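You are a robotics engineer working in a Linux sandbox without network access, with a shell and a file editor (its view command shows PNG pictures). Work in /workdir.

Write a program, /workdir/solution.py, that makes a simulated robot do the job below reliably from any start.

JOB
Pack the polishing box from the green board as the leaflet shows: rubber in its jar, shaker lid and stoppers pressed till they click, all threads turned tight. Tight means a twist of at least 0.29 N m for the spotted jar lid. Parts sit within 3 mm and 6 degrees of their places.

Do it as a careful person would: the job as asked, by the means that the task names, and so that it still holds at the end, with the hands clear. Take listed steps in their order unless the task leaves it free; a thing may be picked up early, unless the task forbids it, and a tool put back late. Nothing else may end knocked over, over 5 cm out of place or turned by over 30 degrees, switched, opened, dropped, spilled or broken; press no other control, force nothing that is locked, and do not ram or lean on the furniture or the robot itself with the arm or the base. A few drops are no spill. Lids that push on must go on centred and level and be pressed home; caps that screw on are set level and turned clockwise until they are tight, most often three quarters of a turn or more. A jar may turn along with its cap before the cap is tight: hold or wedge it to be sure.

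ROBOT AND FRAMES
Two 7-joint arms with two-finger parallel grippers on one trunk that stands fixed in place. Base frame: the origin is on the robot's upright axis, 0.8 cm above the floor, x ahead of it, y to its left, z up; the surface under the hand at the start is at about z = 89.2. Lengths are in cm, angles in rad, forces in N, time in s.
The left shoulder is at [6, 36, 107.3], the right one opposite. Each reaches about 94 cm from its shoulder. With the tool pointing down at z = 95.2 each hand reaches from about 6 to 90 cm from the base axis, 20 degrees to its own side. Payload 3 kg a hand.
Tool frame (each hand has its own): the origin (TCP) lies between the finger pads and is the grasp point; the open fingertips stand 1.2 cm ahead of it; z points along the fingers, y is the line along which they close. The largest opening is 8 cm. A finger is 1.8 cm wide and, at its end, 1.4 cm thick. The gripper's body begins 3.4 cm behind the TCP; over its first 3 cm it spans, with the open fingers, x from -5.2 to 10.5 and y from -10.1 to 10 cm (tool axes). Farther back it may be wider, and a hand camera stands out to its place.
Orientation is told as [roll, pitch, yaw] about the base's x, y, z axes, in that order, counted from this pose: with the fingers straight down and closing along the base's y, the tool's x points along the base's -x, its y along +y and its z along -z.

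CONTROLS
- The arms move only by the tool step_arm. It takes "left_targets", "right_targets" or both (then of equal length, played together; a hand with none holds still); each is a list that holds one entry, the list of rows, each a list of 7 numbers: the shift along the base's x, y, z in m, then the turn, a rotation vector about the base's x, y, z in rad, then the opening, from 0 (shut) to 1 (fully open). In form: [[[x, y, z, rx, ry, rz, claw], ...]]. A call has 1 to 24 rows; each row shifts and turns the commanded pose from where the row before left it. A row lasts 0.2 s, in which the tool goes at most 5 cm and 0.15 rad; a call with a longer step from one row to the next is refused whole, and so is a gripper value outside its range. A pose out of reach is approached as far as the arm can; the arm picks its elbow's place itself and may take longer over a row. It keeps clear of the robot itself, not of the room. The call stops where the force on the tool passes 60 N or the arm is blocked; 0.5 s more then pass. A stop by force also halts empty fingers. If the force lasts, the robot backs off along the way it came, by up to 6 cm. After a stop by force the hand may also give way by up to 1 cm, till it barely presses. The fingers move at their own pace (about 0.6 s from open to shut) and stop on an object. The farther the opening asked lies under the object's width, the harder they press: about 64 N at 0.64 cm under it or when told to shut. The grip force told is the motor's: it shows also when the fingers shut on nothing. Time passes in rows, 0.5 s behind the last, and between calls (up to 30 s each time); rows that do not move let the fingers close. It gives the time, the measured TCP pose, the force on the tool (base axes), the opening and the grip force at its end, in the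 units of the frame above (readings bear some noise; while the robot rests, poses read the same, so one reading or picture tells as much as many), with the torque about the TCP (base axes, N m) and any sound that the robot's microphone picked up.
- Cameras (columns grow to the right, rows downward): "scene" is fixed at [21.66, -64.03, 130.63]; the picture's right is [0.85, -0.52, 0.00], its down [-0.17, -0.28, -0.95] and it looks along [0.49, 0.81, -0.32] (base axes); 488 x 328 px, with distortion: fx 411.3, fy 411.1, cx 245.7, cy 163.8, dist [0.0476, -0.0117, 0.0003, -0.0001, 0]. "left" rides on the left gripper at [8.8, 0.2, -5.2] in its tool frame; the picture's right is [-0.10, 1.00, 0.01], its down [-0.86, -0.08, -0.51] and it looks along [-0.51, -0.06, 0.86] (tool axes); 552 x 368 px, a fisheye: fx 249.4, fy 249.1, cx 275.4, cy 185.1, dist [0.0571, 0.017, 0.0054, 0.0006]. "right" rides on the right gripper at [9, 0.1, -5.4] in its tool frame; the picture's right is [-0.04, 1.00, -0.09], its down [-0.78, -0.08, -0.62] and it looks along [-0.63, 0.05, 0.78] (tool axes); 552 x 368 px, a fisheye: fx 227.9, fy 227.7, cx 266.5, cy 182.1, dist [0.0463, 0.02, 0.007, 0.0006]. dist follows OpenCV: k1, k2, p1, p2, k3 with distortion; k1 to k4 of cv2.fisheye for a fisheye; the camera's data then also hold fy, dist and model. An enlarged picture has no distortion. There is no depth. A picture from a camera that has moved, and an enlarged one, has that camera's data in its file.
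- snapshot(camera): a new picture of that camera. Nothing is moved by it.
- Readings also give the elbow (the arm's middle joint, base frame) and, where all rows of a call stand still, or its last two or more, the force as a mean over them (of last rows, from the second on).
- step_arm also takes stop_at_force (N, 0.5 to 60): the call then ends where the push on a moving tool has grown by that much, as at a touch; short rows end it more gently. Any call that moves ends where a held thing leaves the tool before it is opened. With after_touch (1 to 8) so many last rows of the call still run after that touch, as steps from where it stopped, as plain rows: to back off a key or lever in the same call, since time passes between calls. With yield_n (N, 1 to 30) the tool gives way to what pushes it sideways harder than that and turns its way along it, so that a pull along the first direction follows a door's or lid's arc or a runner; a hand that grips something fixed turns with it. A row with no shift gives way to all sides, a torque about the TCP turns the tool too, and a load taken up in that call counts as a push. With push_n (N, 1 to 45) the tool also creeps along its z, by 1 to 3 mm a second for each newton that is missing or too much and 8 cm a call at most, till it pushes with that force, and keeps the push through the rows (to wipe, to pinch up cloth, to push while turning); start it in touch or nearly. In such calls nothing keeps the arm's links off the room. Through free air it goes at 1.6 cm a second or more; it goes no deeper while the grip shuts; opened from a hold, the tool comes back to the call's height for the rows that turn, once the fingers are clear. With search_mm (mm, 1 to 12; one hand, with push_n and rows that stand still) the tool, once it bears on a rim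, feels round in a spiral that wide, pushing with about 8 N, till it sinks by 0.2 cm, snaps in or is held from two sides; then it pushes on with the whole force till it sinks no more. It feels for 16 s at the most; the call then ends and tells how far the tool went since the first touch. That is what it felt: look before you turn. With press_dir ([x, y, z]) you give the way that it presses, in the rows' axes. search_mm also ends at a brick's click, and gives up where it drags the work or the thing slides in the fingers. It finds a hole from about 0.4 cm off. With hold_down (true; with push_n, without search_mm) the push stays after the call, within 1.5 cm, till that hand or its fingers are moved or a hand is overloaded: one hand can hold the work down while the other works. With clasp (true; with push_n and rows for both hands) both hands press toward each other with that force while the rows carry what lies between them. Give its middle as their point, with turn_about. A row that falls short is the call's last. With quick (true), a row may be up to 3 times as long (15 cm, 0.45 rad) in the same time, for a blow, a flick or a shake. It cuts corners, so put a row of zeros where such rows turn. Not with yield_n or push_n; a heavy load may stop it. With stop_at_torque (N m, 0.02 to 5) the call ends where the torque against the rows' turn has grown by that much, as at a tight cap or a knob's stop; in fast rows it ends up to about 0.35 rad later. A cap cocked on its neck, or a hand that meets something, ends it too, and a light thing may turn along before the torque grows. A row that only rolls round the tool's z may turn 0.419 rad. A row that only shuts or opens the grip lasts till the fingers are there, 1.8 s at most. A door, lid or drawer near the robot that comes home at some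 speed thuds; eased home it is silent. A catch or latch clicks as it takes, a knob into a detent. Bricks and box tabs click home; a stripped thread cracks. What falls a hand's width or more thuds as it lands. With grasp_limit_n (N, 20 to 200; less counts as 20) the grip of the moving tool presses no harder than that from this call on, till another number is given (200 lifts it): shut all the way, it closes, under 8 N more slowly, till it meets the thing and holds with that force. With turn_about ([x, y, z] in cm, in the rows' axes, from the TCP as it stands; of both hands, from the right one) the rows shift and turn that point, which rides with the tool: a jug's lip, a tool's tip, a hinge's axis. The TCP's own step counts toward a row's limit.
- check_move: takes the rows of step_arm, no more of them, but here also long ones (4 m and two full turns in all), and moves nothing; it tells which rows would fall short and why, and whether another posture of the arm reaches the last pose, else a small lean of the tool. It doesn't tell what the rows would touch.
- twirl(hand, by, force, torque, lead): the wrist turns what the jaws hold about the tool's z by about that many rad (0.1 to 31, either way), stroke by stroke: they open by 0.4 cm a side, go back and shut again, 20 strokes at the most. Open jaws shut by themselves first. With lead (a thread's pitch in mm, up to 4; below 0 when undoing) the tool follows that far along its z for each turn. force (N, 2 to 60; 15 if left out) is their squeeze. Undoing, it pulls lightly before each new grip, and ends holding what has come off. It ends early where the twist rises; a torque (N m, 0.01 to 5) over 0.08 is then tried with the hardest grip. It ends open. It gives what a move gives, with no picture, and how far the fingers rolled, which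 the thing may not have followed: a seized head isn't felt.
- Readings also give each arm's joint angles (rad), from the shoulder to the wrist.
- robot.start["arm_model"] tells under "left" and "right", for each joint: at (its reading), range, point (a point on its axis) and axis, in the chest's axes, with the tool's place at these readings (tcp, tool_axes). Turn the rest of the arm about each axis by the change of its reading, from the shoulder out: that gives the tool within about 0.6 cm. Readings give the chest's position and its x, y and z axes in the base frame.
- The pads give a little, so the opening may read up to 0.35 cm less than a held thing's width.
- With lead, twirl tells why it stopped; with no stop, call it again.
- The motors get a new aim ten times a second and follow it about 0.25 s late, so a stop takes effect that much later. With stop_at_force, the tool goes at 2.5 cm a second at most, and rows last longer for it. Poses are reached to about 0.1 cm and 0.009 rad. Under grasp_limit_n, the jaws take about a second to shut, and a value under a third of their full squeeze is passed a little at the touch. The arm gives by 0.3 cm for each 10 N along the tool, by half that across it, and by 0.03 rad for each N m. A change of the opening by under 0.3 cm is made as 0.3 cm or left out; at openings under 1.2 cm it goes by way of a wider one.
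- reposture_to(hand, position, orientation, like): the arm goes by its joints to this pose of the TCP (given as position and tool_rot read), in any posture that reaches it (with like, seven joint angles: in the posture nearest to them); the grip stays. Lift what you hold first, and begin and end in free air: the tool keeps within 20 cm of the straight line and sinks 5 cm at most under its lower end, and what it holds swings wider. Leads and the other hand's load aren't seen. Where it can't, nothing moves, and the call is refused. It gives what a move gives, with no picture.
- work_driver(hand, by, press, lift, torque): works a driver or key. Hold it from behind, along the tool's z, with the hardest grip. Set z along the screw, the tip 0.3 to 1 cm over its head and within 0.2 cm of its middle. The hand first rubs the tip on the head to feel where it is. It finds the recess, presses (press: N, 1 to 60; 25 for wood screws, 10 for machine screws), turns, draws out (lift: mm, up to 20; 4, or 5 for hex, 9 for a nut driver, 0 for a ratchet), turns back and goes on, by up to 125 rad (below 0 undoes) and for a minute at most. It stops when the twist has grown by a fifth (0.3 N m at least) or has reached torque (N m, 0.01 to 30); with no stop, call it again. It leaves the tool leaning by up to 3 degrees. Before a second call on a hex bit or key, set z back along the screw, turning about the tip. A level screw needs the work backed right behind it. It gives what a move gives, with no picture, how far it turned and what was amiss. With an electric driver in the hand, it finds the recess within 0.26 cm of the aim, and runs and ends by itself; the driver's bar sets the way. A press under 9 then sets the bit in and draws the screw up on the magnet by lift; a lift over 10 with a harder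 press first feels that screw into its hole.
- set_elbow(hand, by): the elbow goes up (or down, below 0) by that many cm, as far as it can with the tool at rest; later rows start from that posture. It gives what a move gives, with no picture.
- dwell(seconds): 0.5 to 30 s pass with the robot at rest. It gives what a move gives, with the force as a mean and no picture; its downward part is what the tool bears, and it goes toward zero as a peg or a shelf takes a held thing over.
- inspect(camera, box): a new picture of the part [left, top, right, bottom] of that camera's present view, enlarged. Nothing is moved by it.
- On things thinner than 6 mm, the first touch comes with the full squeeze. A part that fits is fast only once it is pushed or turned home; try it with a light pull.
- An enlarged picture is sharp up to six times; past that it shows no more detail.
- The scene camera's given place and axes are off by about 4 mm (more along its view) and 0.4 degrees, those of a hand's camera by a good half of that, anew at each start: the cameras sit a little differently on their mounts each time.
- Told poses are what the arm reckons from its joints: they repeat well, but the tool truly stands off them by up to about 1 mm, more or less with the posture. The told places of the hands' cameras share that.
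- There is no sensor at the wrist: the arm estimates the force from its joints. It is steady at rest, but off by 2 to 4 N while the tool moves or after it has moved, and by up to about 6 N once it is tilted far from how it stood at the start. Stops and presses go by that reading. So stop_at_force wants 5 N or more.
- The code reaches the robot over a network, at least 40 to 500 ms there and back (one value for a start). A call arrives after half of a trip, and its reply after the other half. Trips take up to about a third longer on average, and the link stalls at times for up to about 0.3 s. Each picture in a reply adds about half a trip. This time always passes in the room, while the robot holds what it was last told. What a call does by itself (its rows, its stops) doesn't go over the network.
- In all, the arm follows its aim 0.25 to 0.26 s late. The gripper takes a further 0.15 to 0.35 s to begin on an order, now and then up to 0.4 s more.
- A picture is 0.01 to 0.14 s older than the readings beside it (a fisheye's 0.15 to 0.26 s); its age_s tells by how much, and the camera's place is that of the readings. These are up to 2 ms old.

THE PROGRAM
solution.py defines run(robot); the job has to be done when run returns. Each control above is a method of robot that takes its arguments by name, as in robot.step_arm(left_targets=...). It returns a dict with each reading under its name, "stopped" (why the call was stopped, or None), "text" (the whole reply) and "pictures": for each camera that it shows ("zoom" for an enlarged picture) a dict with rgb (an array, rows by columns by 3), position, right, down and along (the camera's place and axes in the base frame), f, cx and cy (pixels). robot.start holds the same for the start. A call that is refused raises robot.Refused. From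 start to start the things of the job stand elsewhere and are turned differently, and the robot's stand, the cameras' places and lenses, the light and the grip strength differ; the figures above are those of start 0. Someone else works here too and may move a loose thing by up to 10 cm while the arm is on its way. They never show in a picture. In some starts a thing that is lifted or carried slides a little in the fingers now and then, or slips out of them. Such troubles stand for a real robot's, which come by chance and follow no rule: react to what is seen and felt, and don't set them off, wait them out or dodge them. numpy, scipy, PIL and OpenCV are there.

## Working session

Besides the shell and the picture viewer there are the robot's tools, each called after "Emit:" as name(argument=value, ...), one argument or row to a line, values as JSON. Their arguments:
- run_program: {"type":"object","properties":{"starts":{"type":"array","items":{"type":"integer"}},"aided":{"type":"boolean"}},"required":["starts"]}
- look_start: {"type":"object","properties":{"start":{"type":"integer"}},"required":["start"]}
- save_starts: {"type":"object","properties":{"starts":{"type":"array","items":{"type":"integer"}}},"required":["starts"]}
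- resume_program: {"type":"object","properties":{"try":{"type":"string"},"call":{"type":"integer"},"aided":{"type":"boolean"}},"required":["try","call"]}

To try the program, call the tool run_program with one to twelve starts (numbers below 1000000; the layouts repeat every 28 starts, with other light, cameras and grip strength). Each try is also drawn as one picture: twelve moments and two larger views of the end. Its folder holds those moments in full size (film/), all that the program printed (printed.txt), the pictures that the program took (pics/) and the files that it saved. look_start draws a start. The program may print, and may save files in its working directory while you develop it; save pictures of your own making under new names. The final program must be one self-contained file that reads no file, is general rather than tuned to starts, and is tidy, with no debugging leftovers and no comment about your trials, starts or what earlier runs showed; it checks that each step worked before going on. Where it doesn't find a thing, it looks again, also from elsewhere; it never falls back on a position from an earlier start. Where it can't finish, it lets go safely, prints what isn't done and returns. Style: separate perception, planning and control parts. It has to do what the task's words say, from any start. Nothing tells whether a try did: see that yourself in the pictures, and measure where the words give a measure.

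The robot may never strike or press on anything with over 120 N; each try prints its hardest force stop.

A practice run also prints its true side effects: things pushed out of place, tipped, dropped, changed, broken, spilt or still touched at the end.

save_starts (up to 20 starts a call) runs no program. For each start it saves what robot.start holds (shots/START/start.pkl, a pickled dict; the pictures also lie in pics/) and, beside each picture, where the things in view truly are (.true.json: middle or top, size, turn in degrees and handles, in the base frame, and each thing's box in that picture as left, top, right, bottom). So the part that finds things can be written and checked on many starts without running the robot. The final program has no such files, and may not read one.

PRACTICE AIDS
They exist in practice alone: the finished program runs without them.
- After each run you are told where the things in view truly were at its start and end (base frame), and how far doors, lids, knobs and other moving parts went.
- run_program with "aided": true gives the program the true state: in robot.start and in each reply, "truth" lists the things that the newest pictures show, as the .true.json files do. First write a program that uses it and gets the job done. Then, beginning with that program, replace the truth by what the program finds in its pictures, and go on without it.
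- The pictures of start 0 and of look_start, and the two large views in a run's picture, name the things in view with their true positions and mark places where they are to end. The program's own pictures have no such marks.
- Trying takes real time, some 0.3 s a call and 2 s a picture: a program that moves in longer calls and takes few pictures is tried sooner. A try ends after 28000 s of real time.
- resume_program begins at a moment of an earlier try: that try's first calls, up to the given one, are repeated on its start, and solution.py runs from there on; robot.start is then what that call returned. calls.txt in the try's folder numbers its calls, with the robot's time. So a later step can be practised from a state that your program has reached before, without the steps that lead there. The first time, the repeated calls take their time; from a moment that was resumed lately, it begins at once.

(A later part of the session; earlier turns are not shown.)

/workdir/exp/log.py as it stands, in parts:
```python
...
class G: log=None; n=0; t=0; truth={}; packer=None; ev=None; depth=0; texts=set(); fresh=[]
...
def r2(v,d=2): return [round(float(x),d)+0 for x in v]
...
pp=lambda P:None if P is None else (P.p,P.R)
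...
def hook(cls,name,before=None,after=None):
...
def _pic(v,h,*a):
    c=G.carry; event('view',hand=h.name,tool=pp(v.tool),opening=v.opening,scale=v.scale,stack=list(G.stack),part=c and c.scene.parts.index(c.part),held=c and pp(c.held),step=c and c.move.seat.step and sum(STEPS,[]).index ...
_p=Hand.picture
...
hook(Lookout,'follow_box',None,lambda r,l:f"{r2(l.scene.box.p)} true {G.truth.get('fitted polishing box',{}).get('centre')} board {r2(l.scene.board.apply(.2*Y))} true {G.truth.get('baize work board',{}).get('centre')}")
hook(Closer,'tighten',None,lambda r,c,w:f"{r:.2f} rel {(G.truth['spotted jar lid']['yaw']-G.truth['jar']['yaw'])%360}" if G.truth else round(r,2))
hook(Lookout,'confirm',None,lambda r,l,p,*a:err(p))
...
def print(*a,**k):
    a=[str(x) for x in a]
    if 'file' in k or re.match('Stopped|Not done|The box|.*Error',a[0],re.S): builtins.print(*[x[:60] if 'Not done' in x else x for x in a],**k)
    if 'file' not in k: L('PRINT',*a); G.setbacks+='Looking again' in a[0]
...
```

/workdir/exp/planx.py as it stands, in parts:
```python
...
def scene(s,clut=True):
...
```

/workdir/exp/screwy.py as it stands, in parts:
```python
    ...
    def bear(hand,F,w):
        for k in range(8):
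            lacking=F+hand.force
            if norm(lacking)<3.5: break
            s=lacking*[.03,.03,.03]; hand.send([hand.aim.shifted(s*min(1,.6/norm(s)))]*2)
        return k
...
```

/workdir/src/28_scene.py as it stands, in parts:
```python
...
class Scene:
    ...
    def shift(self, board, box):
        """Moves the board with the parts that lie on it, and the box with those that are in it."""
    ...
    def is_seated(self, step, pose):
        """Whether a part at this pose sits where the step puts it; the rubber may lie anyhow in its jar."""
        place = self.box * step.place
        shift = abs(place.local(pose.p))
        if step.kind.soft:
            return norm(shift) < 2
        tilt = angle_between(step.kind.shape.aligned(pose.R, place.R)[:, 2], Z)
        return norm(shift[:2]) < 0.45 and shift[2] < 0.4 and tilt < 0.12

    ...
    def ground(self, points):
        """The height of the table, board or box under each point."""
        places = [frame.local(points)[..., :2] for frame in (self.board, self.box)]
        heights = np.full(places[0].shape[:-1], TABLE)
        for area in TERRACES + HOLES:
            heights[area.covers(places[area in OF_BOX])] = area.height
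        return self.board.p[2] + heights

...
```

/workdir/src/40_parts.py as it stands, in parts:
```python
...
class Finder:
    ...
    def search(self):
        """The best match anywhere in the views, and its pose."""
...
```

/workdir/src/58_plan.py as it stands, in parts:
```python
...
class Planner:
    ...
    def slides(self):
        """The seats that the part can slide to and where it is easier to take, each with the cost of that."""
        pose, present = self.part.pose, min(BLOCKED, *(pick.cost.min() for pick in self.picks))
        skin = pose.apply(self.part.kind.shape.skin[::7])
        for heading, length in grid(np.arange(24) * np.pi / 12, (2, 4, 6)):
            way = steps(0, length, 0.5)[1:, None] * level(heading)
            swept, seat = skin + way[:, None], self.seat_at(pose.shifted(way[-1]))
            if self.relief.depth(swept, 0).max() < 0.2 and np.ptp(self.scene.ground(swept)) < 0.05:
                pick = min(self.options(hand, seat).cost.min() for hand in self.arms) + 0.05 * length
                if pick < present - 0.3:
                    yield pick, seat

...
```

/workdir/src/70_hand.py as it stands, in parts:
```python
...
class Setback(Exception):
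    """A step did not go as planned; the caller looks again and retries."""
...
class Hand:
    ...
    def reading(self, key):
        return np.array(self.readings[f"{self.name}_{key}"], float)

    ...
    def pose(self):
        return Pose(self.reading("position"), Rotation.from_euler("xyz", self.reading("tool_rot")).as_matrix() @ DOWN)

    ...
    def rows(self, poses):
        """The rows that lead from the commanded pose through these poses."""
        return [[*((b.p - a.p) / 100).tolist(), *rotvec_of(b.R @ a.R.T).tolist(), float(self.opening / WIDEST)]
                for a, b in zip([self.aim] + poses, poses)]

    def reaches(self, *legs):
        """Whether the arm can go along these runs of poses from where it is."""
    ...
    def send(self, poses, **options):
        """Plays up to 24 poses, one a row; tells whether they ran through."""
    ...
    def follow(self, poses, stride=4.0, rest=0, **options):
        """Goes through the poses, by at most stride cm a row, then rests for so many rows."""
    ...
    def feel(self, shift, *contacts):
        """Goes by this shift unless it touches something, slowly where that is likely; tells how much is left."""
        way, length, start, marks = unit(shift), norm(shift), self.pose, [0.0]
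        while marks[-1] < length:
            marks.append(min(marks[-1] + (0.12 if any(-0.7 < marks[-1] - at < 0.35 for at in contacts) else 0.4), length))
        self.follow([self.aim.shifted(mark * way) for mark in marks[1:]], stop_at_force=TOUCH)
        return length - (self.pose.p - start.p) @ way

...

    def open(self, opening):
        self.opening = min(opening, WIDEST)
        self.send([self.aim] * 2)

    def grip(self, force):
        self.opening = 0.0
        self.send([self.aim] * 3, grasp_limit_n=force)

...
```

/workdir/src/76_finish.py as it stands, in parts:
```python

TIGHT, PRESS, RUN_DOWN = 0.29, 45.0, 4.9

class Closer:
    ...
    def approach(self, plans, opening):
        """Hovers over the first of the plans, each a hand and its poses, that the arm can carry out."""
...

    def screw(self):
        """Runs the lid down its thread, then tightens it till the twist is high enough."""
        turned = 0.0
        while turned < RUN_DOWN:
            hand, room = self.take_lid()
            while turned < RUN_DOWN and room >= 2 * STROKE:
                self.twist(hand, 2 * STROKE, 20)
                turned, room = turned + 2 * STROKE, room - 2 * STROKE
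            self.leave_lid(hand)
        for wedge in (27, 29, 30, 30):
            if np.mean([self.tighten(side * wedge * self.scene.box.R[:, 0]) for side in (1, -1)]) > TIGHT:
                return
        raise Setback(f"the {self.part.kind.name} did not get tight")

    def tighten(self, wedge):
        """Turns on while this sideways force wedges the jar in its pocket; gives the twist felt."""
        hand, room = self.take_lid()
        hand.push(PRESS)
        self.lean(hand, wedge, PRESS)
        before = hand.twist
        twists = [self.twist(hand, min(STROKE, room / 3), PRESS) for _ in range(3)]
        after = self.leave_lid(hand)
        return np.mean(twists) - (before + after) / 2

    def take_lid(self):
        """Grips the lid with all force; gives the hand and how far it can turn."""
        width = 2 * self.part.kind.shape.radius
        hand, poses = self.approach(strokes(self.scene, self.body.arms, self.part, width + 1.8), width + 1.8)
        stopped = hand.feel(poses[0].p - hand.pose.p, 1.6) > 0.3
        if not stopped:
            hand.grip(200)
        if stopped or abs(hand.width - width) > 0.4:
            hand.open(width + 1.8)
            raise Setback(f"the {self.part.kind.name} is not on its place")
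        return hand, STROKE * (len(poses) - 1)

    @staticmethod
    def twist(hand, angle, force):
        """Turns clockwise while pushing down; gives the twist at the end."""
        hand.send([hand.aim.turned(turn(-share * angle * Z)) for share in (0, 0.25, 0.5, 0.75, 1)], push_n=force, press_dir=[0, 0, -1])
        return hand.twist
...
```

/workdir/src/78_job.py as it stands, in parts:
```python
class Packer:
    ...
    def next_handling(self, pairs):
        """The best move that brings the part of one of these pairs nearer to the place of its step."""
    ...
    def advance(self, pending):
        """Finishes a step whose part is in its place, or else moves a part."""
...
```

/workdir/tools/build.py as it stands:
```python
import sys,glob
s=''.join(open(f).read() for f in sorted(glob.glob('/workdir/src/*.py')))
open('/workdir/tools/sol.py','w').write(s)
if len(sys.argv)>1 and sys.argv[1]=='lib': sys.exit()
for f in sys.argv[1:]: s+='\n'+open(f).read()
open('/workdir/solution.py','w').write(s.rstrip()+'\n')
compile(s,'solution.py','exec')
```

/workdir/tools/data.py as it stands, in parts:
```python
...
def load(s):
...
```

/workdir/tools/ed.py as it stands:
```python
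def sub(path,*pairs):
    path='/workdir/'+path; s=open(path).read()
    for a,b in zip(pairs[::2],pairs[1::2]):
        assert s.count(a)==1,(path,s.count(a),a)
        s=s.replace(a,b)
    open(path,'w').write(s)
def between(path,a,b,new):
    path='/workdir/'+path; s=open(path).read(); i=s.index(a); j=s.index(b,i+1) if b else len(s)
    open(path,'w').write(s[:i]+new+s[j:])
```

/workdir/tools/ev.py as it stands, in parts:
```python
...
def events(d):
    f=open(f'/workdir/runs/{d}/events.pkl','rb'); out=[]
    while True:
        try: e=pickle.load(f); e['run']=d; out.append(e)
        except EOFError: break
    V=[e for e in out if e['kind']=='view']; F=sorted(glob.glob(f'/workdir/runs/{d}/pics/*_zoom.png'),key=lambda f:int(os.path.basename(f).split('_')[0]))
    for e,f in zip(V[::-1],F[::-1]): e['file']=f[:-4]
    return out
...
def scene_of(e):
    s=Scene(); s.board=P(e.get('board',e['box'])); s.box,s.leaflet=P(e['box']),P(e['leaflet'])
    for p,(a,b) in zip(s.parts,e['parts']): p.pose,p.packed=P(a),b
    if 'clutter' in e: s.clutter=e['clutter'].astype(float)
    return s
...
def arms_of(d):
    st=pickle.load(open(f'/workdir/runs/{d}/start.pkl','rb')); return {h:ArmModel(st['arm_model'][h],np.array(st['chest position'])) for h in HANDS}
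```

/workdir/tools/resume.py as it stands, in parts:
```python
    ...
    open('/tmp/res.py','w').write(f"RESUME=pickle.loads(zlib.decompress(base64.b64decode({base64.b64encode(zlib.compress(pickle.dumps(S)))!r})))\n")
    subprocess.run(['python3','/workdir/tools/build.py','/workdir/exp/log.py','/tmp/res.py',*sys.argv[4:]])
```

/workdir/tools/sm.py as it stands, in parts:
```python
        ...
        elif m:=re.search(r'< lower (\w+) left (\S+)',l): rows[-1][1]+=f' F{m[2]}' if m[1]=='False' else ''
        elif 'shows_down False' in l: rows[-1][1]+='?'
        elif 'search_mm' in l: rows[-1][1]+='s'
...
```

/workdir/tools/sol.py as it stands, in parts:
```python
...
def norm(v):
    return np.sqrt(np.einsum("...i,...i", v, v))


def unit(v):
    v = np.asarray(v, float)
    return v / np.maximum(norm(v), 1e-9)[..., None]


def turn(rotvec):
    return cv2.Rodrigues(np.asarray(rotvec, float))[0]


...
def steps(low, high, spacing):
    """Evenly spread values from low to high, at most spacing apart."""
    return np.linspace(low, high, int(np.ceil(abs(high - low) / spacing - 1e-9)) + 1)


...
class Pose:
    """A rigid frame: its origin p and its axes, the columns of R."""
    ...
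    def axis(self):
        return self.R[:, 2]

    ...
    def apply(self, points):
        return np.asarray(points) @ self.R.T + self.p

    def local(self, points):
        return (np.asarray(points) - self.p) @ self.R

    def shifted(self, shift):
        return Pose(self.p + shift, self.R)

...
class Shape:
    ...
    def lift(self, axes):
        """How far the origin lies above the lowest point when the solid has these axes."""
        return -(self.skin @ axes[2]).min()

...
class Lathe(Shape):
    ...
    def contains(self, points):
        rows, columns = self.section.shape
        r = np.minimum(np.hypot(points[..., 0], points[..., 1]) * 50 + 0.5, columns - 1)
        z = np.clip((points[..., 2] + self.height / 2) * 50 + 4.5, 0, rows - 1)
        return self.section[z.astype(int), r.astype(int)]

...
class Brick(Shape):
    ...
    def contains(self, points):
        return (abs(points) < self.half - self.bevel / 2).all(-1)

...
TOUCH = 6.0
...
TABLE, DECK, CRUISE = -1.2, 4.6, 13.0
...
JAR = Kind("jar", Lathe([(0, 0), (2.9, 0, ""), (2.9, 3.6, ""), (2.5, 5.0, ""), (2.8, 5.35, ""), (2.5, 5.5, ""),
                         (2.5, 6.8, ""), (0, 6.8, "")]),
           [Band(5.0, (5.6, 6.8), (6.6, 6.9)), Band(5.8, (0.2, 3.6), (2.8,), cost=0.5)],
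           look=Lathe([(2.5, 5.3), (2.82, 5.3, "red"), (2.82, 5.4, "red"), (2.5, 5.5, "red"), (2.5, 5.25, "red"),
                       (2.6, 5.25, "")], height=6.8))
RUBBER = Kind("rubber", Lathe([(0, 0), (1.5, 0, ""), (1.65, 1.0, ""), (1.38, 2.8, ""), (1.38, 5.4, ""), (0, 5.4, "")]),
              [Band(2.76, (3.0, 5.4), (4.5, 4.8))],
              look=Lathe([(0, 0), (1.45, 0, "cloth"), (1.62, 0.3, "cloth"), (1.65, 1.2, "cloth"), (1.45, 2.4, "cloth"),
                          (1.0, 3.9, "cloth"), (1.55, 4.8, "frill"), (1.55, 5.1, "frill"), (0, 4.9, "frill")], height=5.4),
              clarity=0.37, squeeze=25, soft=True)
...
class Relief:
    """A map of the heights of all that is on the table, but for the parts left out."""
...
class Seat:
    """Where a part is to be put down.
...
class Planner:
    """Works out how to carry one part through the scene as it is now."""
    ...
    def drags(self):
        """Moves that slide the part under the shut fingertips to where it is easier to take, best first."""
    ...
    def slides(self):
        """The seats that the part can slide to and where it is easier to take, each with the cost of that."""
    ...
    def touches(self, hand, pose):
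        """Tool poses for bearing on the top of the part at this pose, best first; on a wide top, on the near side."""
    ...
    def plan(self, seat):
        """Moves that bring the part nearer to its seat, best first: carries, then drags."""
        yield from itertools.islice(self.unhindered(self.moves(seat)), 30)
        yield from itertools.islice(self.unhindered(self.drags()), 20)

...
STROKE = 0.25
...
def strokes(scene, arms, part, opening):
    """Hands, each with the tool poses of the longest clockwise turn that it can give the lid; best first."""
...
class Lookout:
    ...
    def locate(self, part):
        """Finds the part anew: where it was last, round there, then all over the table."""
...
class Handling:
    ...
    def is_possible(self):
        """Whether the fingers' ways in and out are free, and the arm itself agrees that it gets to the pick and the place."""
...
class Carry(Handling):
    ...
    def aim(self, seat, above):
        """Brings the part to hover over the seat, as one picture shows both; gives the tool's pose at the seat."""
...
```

```bash
cd /workdir && cat src/40_parts.py
```

```text
def paint_map(view, paint):
    """How well each pixel agrees with a paint, from 0 to 1."""
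    if paint not in view.maps:
        soft = cv2.GaussianBlur(view.rgb.astype(np.float32), (0, 0), 0.8)
        hue, saturation, value = cv2.split(cv2.cvtColor(soft, cv2.COLOR_RGB2HSV))
        hues, saturations, values = PAINTS[paint]
        off_hue = np.maximum(abs((hue - np.mean(hues) + 180) % 360 - 180) - np.ptp(hues) / 2, 0)
        misfit = ((np.radians(off_hue) * saturation / 0.07) ** 2
                  + ((saturation - saturation.clip(*saturations)) / 0.08) ** 2
                  + (np.log((value + 1) / (value.clip(*values) + 1)) / 0.25) ** 2)
        view.maps[paint] = np.exp(-misfit).astype(np.float32)
        if paint == "spotted":
            view.maps[paint] = np.minimum(2 * cv2.GaussianBlur(view.maps[paint], (0, 0), 0.3 * view.scale), 1)
        if paint in ("frill", "spotted"):
            view.maps[paint] *= speckle_map(view)
    return view.maps[paint]


def speckle_map(view):
    """How clearly the brightness round each pixel varies in all directions, from 0 to 1."""
    light = cv2.GaussianBlur(np.log(view.smooth[..., 0] + 10), (0, 0), 0.05 * view.scale)
    dx, dy = (cv2.Sobel(light, -1, *order, scale=view.scale / 8) for order in ((1, 0), (0, 1)))
    xx, yy, xy = (cv2.GaussianBlur(product, (0, 0), 0.3 * view.scale) for product in (dx * dx, dy * dy, dx * dy))
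    weakest = np.sqrt(abs(xx + yy - np.hypot(xx - yy, 2 * xy)) / 2)
    return np.clip((weakest - 0.13) / 0.17, 0, 1)


def fixed_edges(view, scene):
    """A mask of the edges of the board and the box in the view."""
    if "fixed" not in view.maps:
        edges = [(area, area.rim) for area in TERRACES + HOLES] + [(area, area.height) for area in TERRACES]
        view.maps["fixed"] = view.stencil(np.vstack([scene.frame(area).apply(area.edge(z, 0.05)[0]) for area, z in edges]), 0.15)
    return view.maps["fixed"]


FAINT, LIKELY, SURE = 0.38, 0.5, 0.75


class Finder:
    """Finds one part in a set of views. Where it is expected, glare or shade may hide its paints."""

    def __init__(self, scene, part, views, expected=False):
        self.scene, self.part, self.views, self.expected = scene, part, views, expected
        self.kind, self.look = part.kind, part.kind.look

    def shown(self, view, points):
        return view.shows(points) & ~self.scene.hides(points, view.pose.p, self.part)

    def outline(self, view, pose):
        """The points and tangents of the outline that the view can show, and their share of it."""
        points, tangents = self.look.outline(pose.local(view.pose.p), 0.06 * self.look.reach)
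        points = pose.apply(points)
        seen = self.shown(view, points) & (sample(fixed_edges(view, self.scene), view.project(points)) == 0)
        return points[seen], tangents[seen] @ pose.R.T, seen.sum() / max(len(seen), 1)

    def paint_votes(self, view, pose, shifts, thorough=False):
        """How well the part's paints show in the view, for each shift of it."""
        look, eye = self.look, pose.local(view.pose.p)
        points, paints = look.skin[look.dabs], look.paints[look.dabs]
        weights = np.maximum(np.sum(unit(eye - points) * look.normals[look.dabs], -1) - 0.2, 0)
        weights[weights > 0] *= ~look.hides(points[weights > 0], eye)
        if thorough:
            weights *= self.shown(view, pose.apply(points))
        votes, shares = [np.full(len(shifts), 0.3)], [0.01]
        for paint in set(paints[weights > 0]):
            these = (paints == paint) & (weights > 0)
            found = sample(paint_map(view, paint), view.project(pose.apply(points[these]) + shifts[:, None]))
            votes.append(found @ weights[these] / weights[these].sum())
            shares.append(weights[these].sum() ** 0.7)
        return (np.exp(np.average(np.log(np.array(votes) + 0.15), 0, shares)) - 0.15).clip(0)

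    def match(self, pose):
        """How well the views show the part's outline and paints at this pose, from 0 to 1."""
        scores, shares = [0.0], [0.1 * np.clip(len(self.views), 1, 3)]
        for view in self.views:
            points, tangents, share = self.outline(view, pose)
            if len(points) > 5:
                edges = edge_equations(view, points, tangents, 1.5 + 0.12 * view.scale_at(pose.p))[2].mean()
                paints = self.paint_votes(view, pose, np.zeros((1, 3)), True)[0]
                if self.expected:
                    paints = 0.4 + 0.6 * paints
                elif self.kind is RUBBER:
                    edges *= self.ends_there(view, pose)
                scores.append(edges * np.sqrt(paints))
                shares.append(share)
        return np.average(scores, weights=shares) / self.kind.clarity

    @staticmethod
    def ends_there(view, pose):
        """Near 1 if no frill shows round the rubber's own, as it would for a larger rubber."""
        top = pose.apply(2.2 * Z)
        rings = np.vstack([radius * level(np.arange(32) * np.pi / 16)[:, :2] for radius in (2.3, 2.6, 2.9)])
        beyond = np.mean(sample(paint_map(view, "frill"), view.project(top) + view.scale_at(top) * rings) > 0.45)
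        return np.clip((0.3 - beyond) / 0.23, 0, 1)

    def fit(self, prior, spread, frame=np.eye(3), reaches=(0.5, 0.35, 0.25, 0.15, 0.1, 0.1)):
        """Fits the outline; spread tells how far it may shift and turn along the frame's axes."""
        pose, axes = prior, np.kron(np.eye(2), frame)
        stiffness = axes / np.square(spread) @ axes.T
        for reach in reaches:
            system, pull = stiffness.copy(), stiffness @ np.r_[prior.p - pose.p, rotvec_of(prior.R @ pose.R.T)]
            for view in self.views:
                points, tangents, _ = self.outline(view, pose)
                if len(points) > 5:
                    scale = view.scale_at(pose.p)
                    slopes, misfit, weight = edge_equations(view, points, tangents, 1.2 + reach * scale)
                    rows = np.c_[slopes, np.cross(points - pose.p, slopes)]
                    weight = 0.2 * weight / (0.4 + 0.025 * scale) ** 2
                    system, pull = system + rows.T * weight @ rows, pull + rows.T @ (weight * misfit)
            change = np.linalg.solve(system, pull)
            pose = pose.turned(turn(change[3:])).shifted(change[:3])
        return pose

    def search(self):
        """The best match anywhere in the views, and its pose."""
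        spots = self.footings()
        sources = [(self.seat_guesses(), len(HOLES))]
        sources += [(self.guesses(rest, spots), 4 if len(self.headings(rest)) == 1 else 1) for rest in self.kind.rests]
        best = 0.0, None
        for count, enough in ((2, 0.8), (4, 0.75), (8, 0.65), (16, 0)):
            guesses = [guess for source, share in sources for guess in itertools.islice(source, count * share)]
            guesses.sort(key=lambda guess: -guess[0])
            poses = (pose for votes, pose in guesses if votes > max(0.35 * self.kind.clarity, 0.7 * guesses[0][0]) and self.has_room(pose))
            for pose in itertools.islice(poses, 4):
                score, pose = Finder(self.scene, self.part, [view for view in self.views if view.frames(pose.p)]).refine(pose)
                if score > best[0] and self.has_room(pose):
                    best = score, pose
            if best[0] > enough:
                break
        return best

    def footings(self):
        """Points that a part can stand on; near a step in the ground, on both of its levels."""
        places = grid(steps(-56, 56, 0.35), steps(-38, 32, 0.35))
        floors = [(BOARD, TABLE, ~BOARD.covers(1.08 * places))]
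        floors += [(area, area.height, area.covers(places - np.sign(places - area.centre))) for area in (BOARD, *RACKS, INSET)]
        spots = np.vstack([self.scene.frame(area).apply(np.insert(places[these], 2, z, 1)) for area, z, these in floors])
        if self.scene.leaflet is not None:
            spots = spots[~LEAFLET.contains(self.scene.leaflet.local(spots + Z))]
        return spots[np.sum([view.frames(spots + Z) for view in self.views], 0) >= min(2, len(self.views))]

    @cached_property
    def marks(self):
        """For each view, how much of the part's paints, and of unexplained edges, lies round each pixel."""
        def around(image, size):
            window = (int(size) | 1,) * 2
            return cv2.blur(cv2.blur(image.astype(np.float32), window), window).clip(0)

        maps, extent = [], norm(self.look.skin[self.look.dabs].std(0))
        known = np.vstack([part.pose.apply(part.kind.look.skin) for part in self.scene.others(self.part)] + [-Z])
        for view in self.views:
            free = 1 - view.stencil(known, 0.3)
            edges = edge_map(view, 1).max(0) / 255 * free * (1 - cv2.dilate(fixed_edges(view, self.scene), disc(1)))
            paints = [around(paint_map(view, paint) * free, 1.8 * extent * view.scale) + 0.005
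                      for paint in set(self.look.paints[self.look.dabs])]
            maps.append(np.sqrt(np.max(paints, 0) * np.min(paints, 0)).clip(0, 0.3)
                        * around(edges ** 2, 1.8 * extent * view.scale).clip(0, 0.08))
        return maps

    def headings(self, rest):
        """The headings worth trying for the part when it rests so."""
        if isinstance(self.look, Brick):
            return np.arange(12) * np.pi / 12
        return [0] if abs(rest[2, 2]) > 0.99 else steps(0, 2 * np.pi, min(1.2 / self.look.reach, 0.5))[1:]

    def guesses(self, rest, spots):
        """The best rough pose in each patch of the ground, likeliest patch first, with its votes."""
        centres = spots + self.kind.shape.lift(rest) * Z
        middles = centres + (self.look.skin[self.look.dabs].mean(0) @ rest[2]) * Z
        seen = np.array([view.frames(middles) for view in self.views])
        marks = np.array([sample(marks, view.project(middles)) for view, marks in zip(self.views, self.marks)])
        hints = (marks ** 0.25 * seen).sum(0) / (seen.sum(0) + 0.5)
        headings = self.headings(rest)
        likely = np.argsort(-hints)[:np.sum(hints > 0.5 * hints.max())]
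        while len(likely):
            shifts = centres[likely] - centres[likely[0]]
            patch = (abs(shifts) < (3.5 if len(headings) == 1 else 2.2)).all(1)
            poses = [Pose(centres[likely[0]], turn(heading * Z) @ rest) for heading in headings]
            votes = np.array([self.votes(pose, shifts[patch]) for pose in poses])
            which, shift = np.unravel_index(votes.argmax(), votes.shape)
            yield votes.max(), poses[which].shifted(shifts[patch][shift])
            likely = likely[~patch]

    def seat_guesses(self):
        """The part standing in each hole and on each of its hosts, with the votes for that."""
        poses = [self.scene.frame(hole) * Pose([*hole.centre, hole.height + self.kind.shape.height / 2]) for hole in HOLES]
        for pose in poses + [self.scene.box * step.place for step in self.hosted]:
            yield self.votes(pose, np.zeros((1, 3)))[0], pose

    @cached_property
    def hosted(self):
        """The steps that put such a part on one that is packed."""
        hosts = [part.kind for part in self.scene.parts if part.packed]
        return [step for step in sum(STEPS, []) if step.kind is self.kind and step.host in hosts]

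    def votes(self, pose, shifts):
        """A quick, lenient match for each shift of the pose."""
        votes = [np.zeros(len(shifts))]
        for view in self.views:
            if view.frames(pose.p):
                points, tangents = self.look.outline(pose.local(view.pose.p), 0.14 * self.look.reach)
                votes.append(edge_votes(view, pose.apply(points), tangents @ pose.R.T, shifts, 0.25)
                             * np.sqrt(self.paint_votes(view, pose, shifts)))
        return np.sum(votes, 0) / (len(votes) - 0.7)

    def refine(self, pose):
        """The match and exact pose near this one: resting flat, or aslant over a step in the ground."""
        loose = (1, 1, 0.6, 0.3, 0.3, 0.3)
        slants = [self.fit(pose, loose, reaches=(0.6, 0.5, 0.4, 0.3, 0.2, 0.15, 0.1))]
        flats = [self.fit(self.laid_flat(start), (1, 1, 0.03, 0.002, 0.002, 0.3)) for start in (pose, slants[0])]
        skin = slants[0].apply(self.kind.shape.skin[::10])
        ground = self.scene.ground(skin)
        if np.ptp(ground) > 0.1:
            uphill = unit((ground - ground.mean()) @ skin * [1, 1, 0])
            slants.append(self.fit(Pose(slants[0].p, turn(0.35 * np.cross(uphill, Z)) @ flats[1].R), loose))
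        scored = [(self.match(pose) * (1.0 if self.is_stable(pose) else 0.75), pose) for pose in flats]
        scored += [(self.match(pose) * (0.9 if np.ptp(ground) > 0.1 and self.is_stable(pose) else 0.7), pose) for pose in slants]
        return max(scored, key=lambda pair: pair[0])

    def shows_down(self, depth):
        """Whether the views show the part down in its seat, not missing or caught on the rim, by depth higher."""
        pose = self.part.pose
        if self.kind.soft:
            return np.mean([self.paint_votes(view, pose, np.zeros((1, 3))) for view in self.views]) > 0.3
        seated, caught = (self.match(self.fit(pose.shifted(rise * Z), (0.1, 0.1, 0.1, 0.02, 0.02, 0.02))) for rise in (0, depth))
        return seated > max(caught, LIKELY)

    def in_hand(self, held, bumped):
        """The part's pose in the frame of the tool that holds it.

        It may have slid or swung from held, the more likely so if it has bumped into something.
        """
        tool = self.views[0].tool
        if self.kind.soft or (not bumped and self.outline(self.views[0], tool * held)[2] < 0.3):
            return held
        fits = [(max(self.match(tool * held), FAINT - 0.1) + (0 if bumped else 0.15), tool * held)]
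        for slide in (0, 0.4, 0.8, -0.4):
            pose = self.fit((tool * held).shifted(-slide * Z), (0.003, 0.003, 0.2, 0.001, 0.001, 0.001))
            fits.append((self.match(pose) - 0.1 * abs(slide), pose))
        for swings, slides, give in (((0,), (0, 0.5), 0.004), ((-0.2, 0, 0.2), (0, 0.6), 0.1),
                                     ((-0.9, -0.65, -0.4, 0.4, 0.65, 0.9), (0.3,), 0.1)):
            if max(score for score, _ in fits) < 0.9:
                for swing, slide in itertools.product(swings, slides):
                    guess = (tool * held.turned(turn(swing * Y), PAD_MIDDLE * Z)).shifted(-slide * Z)
                    pose = self.fit(guess, (0.15, 0.05, 0.15, 0.004, give, 0.004), tool.R)
                    fits.append((self.match(pose) - 0.15 - 0.1 * (abs(swing) + slide) - give / 2, pose))
        return tool.inverse() * max(fits, key=lambda fit: fit[0])[1]

    def is_stable(self, pose):
        """Whether the part rests on its host, or on the ground all round its middle without sinking into it."""
        if any(self.scene.is_seated(step, pose) for step in self.hosted):
            return True
        skin = pose.apply(self.kind.shape.skin[::3])
        outward = 0.2 * unit((skin - pose.p) * [1, 1, 0])
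        grounds = np.array([self.scene.ground(skin + shift) for shift in (-outward, outward)])
        feet = skin[skin[:, 2] < grounds.max(0) + 0.22] - pose.p
        return (len(feet) > 0 and (skin[:, 2] < grounds.min(0) - 0.3).mean() < 0.01
                and (feet @ level(np.arange(16) * np.pi / 8).T).max(0).min() > -0.15)

    def laid_flat(self, pose):
        """The nearest pose in which the part rests on level ground."""
        shape, up = self.kind.shape, pose.R[2]
        if isinstance(shape, Brick):
            ups = np.vstack([np.eye(3), -np.eye(3)])
        else:
            ups = np.array([rest[2, 2] * Z + norm(rest[2, :2]) * unit(up * [1, 1, 0]) for rest in self.kind.rests])
        axes = shortest_turn(pose.R @ ups[(ups @ up).argmax()], Z) @ pose.R
        heights = np.unique(self.scene.ground(pose.apply(shape.skin[::20]))) + shape.lift(axes)
        return Pose([*pose.p[:2], heights[abs(heights - pose.p[2]).argmin()]], axes)

    def has_room(self, pose):
        """Whether the part can lie so without reaching into the box or another thing."""
        points = pose.apply(0.8 * self.kind.shape.skin[::20])
        taken = points[:, 2] < self.scene.ground(points) - 1.2
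        for shape, other in self.scene.solids(self.part):
            if (self.kind, shape) != (RUBBER, JAR.shape):
                taken |= shape.contains(other.local(points))
        return taken.mean() < 0.08


def sighted_place(scene, seat, view):
    """The seat's pose as this view shows the box, or the part that it lies on."""
    if seat.step is None:
        return seat.pose
    box, match = fit_frame(scene, scene.box, box_edges(scene, 0.15), view)
    place = (box if match > 0.4 else scene.box) * seat.step.place
    for host in (part for part in scene.parts if part.kind is seat.step.host):
        finder = Finder(scene, host, [view], True)
        pose = finder.fit(Pose([*place.p[:2], host.pose.p[2]], host.pose.R), (0.08, 0.08, 0.01, 0.001, 0.001, 0.001))
        if finder.match(pose) > LIKELY:
            place = Pose([*pose.p[:2], place.p[2]], place.R)
    return place
```

```bash
cd /workdir && cat > /tmp/e1.py <<'EOF'
from ed import *
sub('src/40_parts.py','''        if any(self.scene.is_seated(step, pose) for step in self.hosted):
            return True
        skin''','''        if self.is_hosted(pose):
            return True
        skin''',
'''    def is_stable(self, pose):''','''    def is_hosted(self, pose):
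        return any(self.scene.is_seated(step, pose) for step in self.hosted)

    def is_stable(self, pose):''',
'''        heights = np.unique(self.scene.ground(pose.apply(shape.skin[::20]))) + shape.lift(axes)
''','''        if self.is_hosted(pose):
            return Pose(pose.p, axes)
        heights = np.unique(self.scene.ground(pose.apply(shape.skin[::20]))) + shape.lift(axes)
''','"""The nearest pose in which the part rests on level ground."""','"""The nearest pose in which the part rests on level ground or on its host."""',
'''            if (self.kind, shape) != (RUBBER, JAR.shape):
                taken |= shape.contains(other.local(points))
        return taken.mean() < 0.08''','''            if (self.kind, shape) != (RUBBER, JAR.shape):
                taken |= shape.contains(other.local(points))
        return taken.mean() < 0.08 or self.is_hosted(pose)''')
sub('src/28_scene.py','shift = abs(place.local(pose.p))','shift = place.local(pose.p)','and shift[2] < 0.4 and','and -0.7 < shift[2] < 0.4 and')
sub('src/76_finish.py','TIGHT, PRESS, RUN_DOWN = 0.29, 45.0, 4.9','TIGHT, PRESS, RUN_DOWN, SLIP = 0.29, 45.0, 4.9, 0.8')
between('src/76_finish.py','    def screw(self):',None,'''    def screw(self):
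        """Runs the lid down its thread, then tightens it till the twist is high enough."""
        turned = 0.0
        while turned < RUN_DOWN:
            hand, room = self.take_lid()
            while turned < RUN_DOWN and room >= 2 * STROKE:
                self.twist(hand, 2 * STROKE, push_n=18, press_dir=[0, 0, -1])
                turned, room = turned + 2 * STROKE, room - 2 * STROKE
            self.leave_lid(hand)
        down, wedge, twists = 44, 0.57, []
        for _ in range(8):
            twist = self.tighten(down, wedge * down)
            if twist is None:
                down = max(down - 6, 26)
                continue
            twists.append(twist)
            if len(twists) > 1 and np.mean(twists[-2:]) > TIGHT + 0.03:
                return
            wedge = min(wedge + 0.04, 0.7)
        raise Setback(f"the {self.part.kind.name} did not get tight")

    def tighten(self, down, aside):
        """Turns on while these forces wedge the jar in its pocket; gives the twist felt, or None if the pads slid off.

        The push aside goes along the jaws, so that a pad bears it, and toward the middle of the box.
        """
        hand, room = self.take_lid()
        before, lowest, stroke = hand.twist, hand.pose.p[2] - SLIP, min(STROKE, room / 3)
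        jaws = turn(-1.5 * stroke * Z) @ hand.pose.R[:, 1]
        for force in (0, aside * np.sign(jaws @ (self.scene.box.p - hand.pose.p))):
            hand.bear(force * jaws - down * Z, lowest)
        twists = [self.twist(hand, stroke) for _ in range(3) if hand.pose.p[2] > lowest]
        held = hand.pose.p[2] > lowest
        after = self.leave_lid(hand)
        return np.mean(twists) - (before + after) / 2 if held else None

    def take_lid(self):
        """Grips the lid with all force; gives the hand and how far it can turn."""
        width = 2 * self.part.kind.shape.radius
        hand, poses = self.approach(strokes(self.scene, self.body.arms, self.part, width + 1.8), width + 1.8)
        stopped = hand.feel(poses[0].p - hand.pose.p, 1.6) > 0.3
        if not stopped:
            hand.grip(200)
        if stopped or abs(hand.width - width) > 0.4:
            hand.open(width + 1.8)
            raise Setback(f"the {self.part.kind.name} is not on its place")
        return hand, STROKE * (len(poses) - 1)

    @staticmethod
    def twist(hand, angle, **options):
        """Turns clockwise; gives the twist at the end."""
        hand.send([hand.aim.turned(turn(-share * angle * Z)) for share in steps(0, 1, 0.25)], **options)
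        return hand.twist

    def leave_lid(self, hand):
        """Eases off and lets go; gives the twist that the hand reads without a load."""
        hand.bear(-TOUCH * Z, hand.pose.p[2] - SLIP)
        hand.open(2 * self.part.kind.shape.radius + 1.8)
        idle = hand.twist
        hand.follow([hand.aim.shifted(2.5 * Z)], 0.7)
        return idle
''')
sub('src/70_hand.py','''    def open(self, opening):''','''    def bear(self, force, lowest):
        """Eases the push on what the hand holds to this force, by the arm's give, unless it sinks below lowest."""
        for _ in range(8):
            lacking = force + self.force
            if norm(lacking) > 3.5 and self.pose.p[2] > lowest:
                self.send([self.aim.shifted(min(0.035 * norm(lacking), 0.7) * unit(lacking))] * 2)

    def open(self, opening):''')
sub('exp/log.py','''lambda r,c,w:f"{r:.2f} rel {(G.truth['spotted jar lid']['yaw']-G.truth['jar']['yaw'])%360}" if G.truth else round(r,2))''','''lambda r,c,*w:f"{r and round(r,2)} {r2(w,0)} rel {G.truth and (G.truth['spotted jar lid']['yaw']-G.truth['jar']['yaw'])%360}")
hook(Closer,'take_lid',None,lambda r,c:f"grip {r[0].reading('grip_force')}")''','held=c and pp(c.held)','held=c and pp(getattr(c,"held",None))')
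sub('tools/sm.py',"        elif 'shows_down False'","        elif m:=re.search(r'< tighten (\\S+)',l): rows[-1][1]+=' '+m[1]\n        elif m:=re.search(r'< take_lid grip (\\d+)',l): rows[-1][1]+='' if ' g' in rows[-1][1] else ' g'+m[1]\n        elif 'leant on' in l: rows[-1][1]+=' LEANT'\n        elif 'passed its limit' in l: rows[-1][1]+=' LIMIT'\n        elif 'shows_down False'")
EOF
./py /tmp/e1.py && ./py tools/build.py exp/log.py; cat > exp/why5.py <<'EOF'
from ev import *
d=sys.argv[1]; E=[e for e in events(d) if e['kind']=='advance']; e=E[-1]; sc=scene_of(e); ARMS=arms_of(d)
part=sc.parts[int(sys.argv[2])]; self=Planner(sc,ARMS,part); pose=part.pose
print(part.kind.name,pose.p,pose.axis,sc.board.local(pose.p),[norm(pose.p-a.shoulder) for a in ARMS.values()],[p.cost.min() for p in self.picks],'leaflet',sc.board.local(sc.leaflet.p))
hand=min(ARMS,key=lambda n:norm(pose.p-ARMS[n].shoulder)); print('touches',len(self.touches(hand,pose)))
for c,s in sorted(self.slides(),key=lambda s:s[0])[:6]: print(round(c,2),sc.board.R.T@(s.pose.p-pose.p),len(self.touches(hand,s.pose)))
print([(round(m.cost,1),m.reaches[0].hindered) for m in self.drags()[:5]])
H=Relief(sc).heights; im=cv2.applyColorMap((np.sqrt((H-TABLE)/16).clip(0,1)*255).astype(np.uint8).T[::-1],cv2.COLORMAP_TURBO); cv2.imwrite('pics/a.png',im[60:-100,160:-160])
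EOF
./py exp/why5.py 023_start16 3; ./py tools/lg.py 023_start16 150 160
```

```text
spotted jar lid [90.36 -1.4  91.64] [-0.  0.  1.] [-29.9   15.83  -0.51] [np.float64(93.60327869582262), np.float64(92.52875709490014)] [np.float64(21.107379996180583), np.float64(22.200245160676143)] leaflet [-0.04 23.65 12.2 ]
touches 74
[]
< regard rubber: [62.07,-11.28,104.82] tilt 0 err [0.07,0.12,0.02] tt 1 match 0.50
< sighted_place [0,0,0]
> lower [61.98,-11.3,99.76]
151 l18 [62,-11.27,102.58] [0,0.14,-2.61] F [-2,0,1] w 2.89 sf  rubber@[62,-11.4,100.2] y-141 t1
< lower True left 2.82
152 l2 [62,-11.28,102.58] [0,0.14,-2.61] F [-2,0,1] w 4.9   rubber@[62.3,-11.2,97.4] y-138 t0
153 l3 [62.01,-11.24,104.57] [0.01,0.14,-2.61] F [-1,-1,2] w 4.9
< run rubber: [62.02,-11.28,97.38] tilt 0 err [-0.28,-0.08,-0.02] tt 0
< shows_down True [0.7,0.38]
< confirm rubber: [62.02,-11.28,97.38] tilt 0 err [-0.28,-0.08,-0.02] tt 0
> advance =========== [rubber] call 155 t 309 cpu 59
> advance =========== [spotted jar lid] call 155 t 309 cpu 59
! advance no way was found to fetch the spotted jar lid
PRINT Stopped: no way was found to fetch the spotted jar lid.
156 l24 [42.37,40.8,120.32] [0.03,-0.01,-0.47] F [0,0,0] w 4.9
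157 l6 [38.21,52.05,122.46] [0,0,0] F [0,0,1] w 4.9
PRINT Not done: spotted jar lid,shaker,shaker lid,shellac
END 157 322.4 cpu 64.410986063
```

View /workdir/pics/a.png

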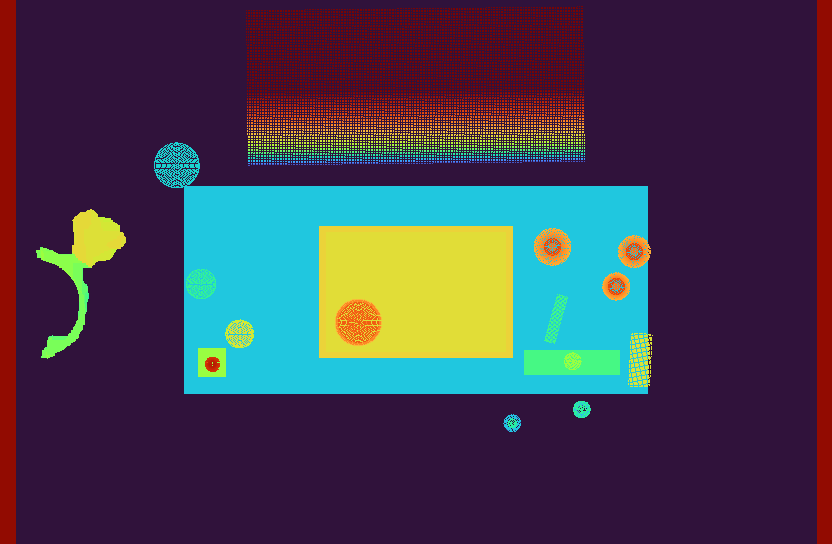

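```bash
cd /workdir && cat > /tmp/e1.py <<'EOF'
from ed import *
sub('src/58_plan.py','''        skin = pose.apply(self.part.kind.shape.skin[::7])
        for heading, length''','''        skin = pose.apply(self.part.kind.shape.skin[::7])
        skin -= 0.3 * unit((skin - pose.p) * [1, 1, 0])
        for heading, length''')
EOF
./py /tmp/e1.py && ./py tools/build.py exp/log.py; ./py exp/why5.py 023_start16 3
```

```text
spotted jar lid [90.36 -1.4  91.64] [-0.  0.  1.] [-29.9   15.83  -0.51] [np.float64(93.60327869582262), np.float64(92.52875709490014)] [np.float64(21.107379996180583), np.float64(22.200245160676143)] leaflet [-0.04 23.65 12.2 ]
touches 74
1.86 [ 4.   -0.01  0.  ] 400
2.74 [ 2. -0.  0.] 400
3.74 [-2.83 -2.82  0.  ] 321
6.3 [ 6.   -0.01  0.  ] 400
[(np.float64(3.3), np.False_), (np.float64(3.3), np.False_), (np.float64(3.3), np.False_), (np.float64(3.3), np.False_), (np.float64(3.4), np.False_)]
```

```bash
cd /workdir && cat > /tmp/e1.py <<'EOF'
from ed import *
between('src/78_job.py','    def next_handling(self, pairs):','    def advance(','''    def next_handling(self, pairs):
        """The best move that brings the part of one of these pairs nearer to the place of its step."""
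        for _ in range(3):
            for step, part in sorted(pairs, key=lambda pair: -round(pair[1].pose.axis[2])):
                seat = Seat(self.scene.box * step.place, step.depth, step.short, step)
                for move in Planner(self.scene, self.body.arms, part).plan(seat):
                    handling = (Carry if move.grasp else Drag)(self.body, self.scene, move)
                    if handling.is_possible():
                        return handling
            self.lookout.locate(part)
        raise Setback(f"no way was found to fetch the {part.kind.name}")

''')
EOF
./py /tmp/e1.py && ./py tools/build.py exp/log.py
```

```text
(no output)
```

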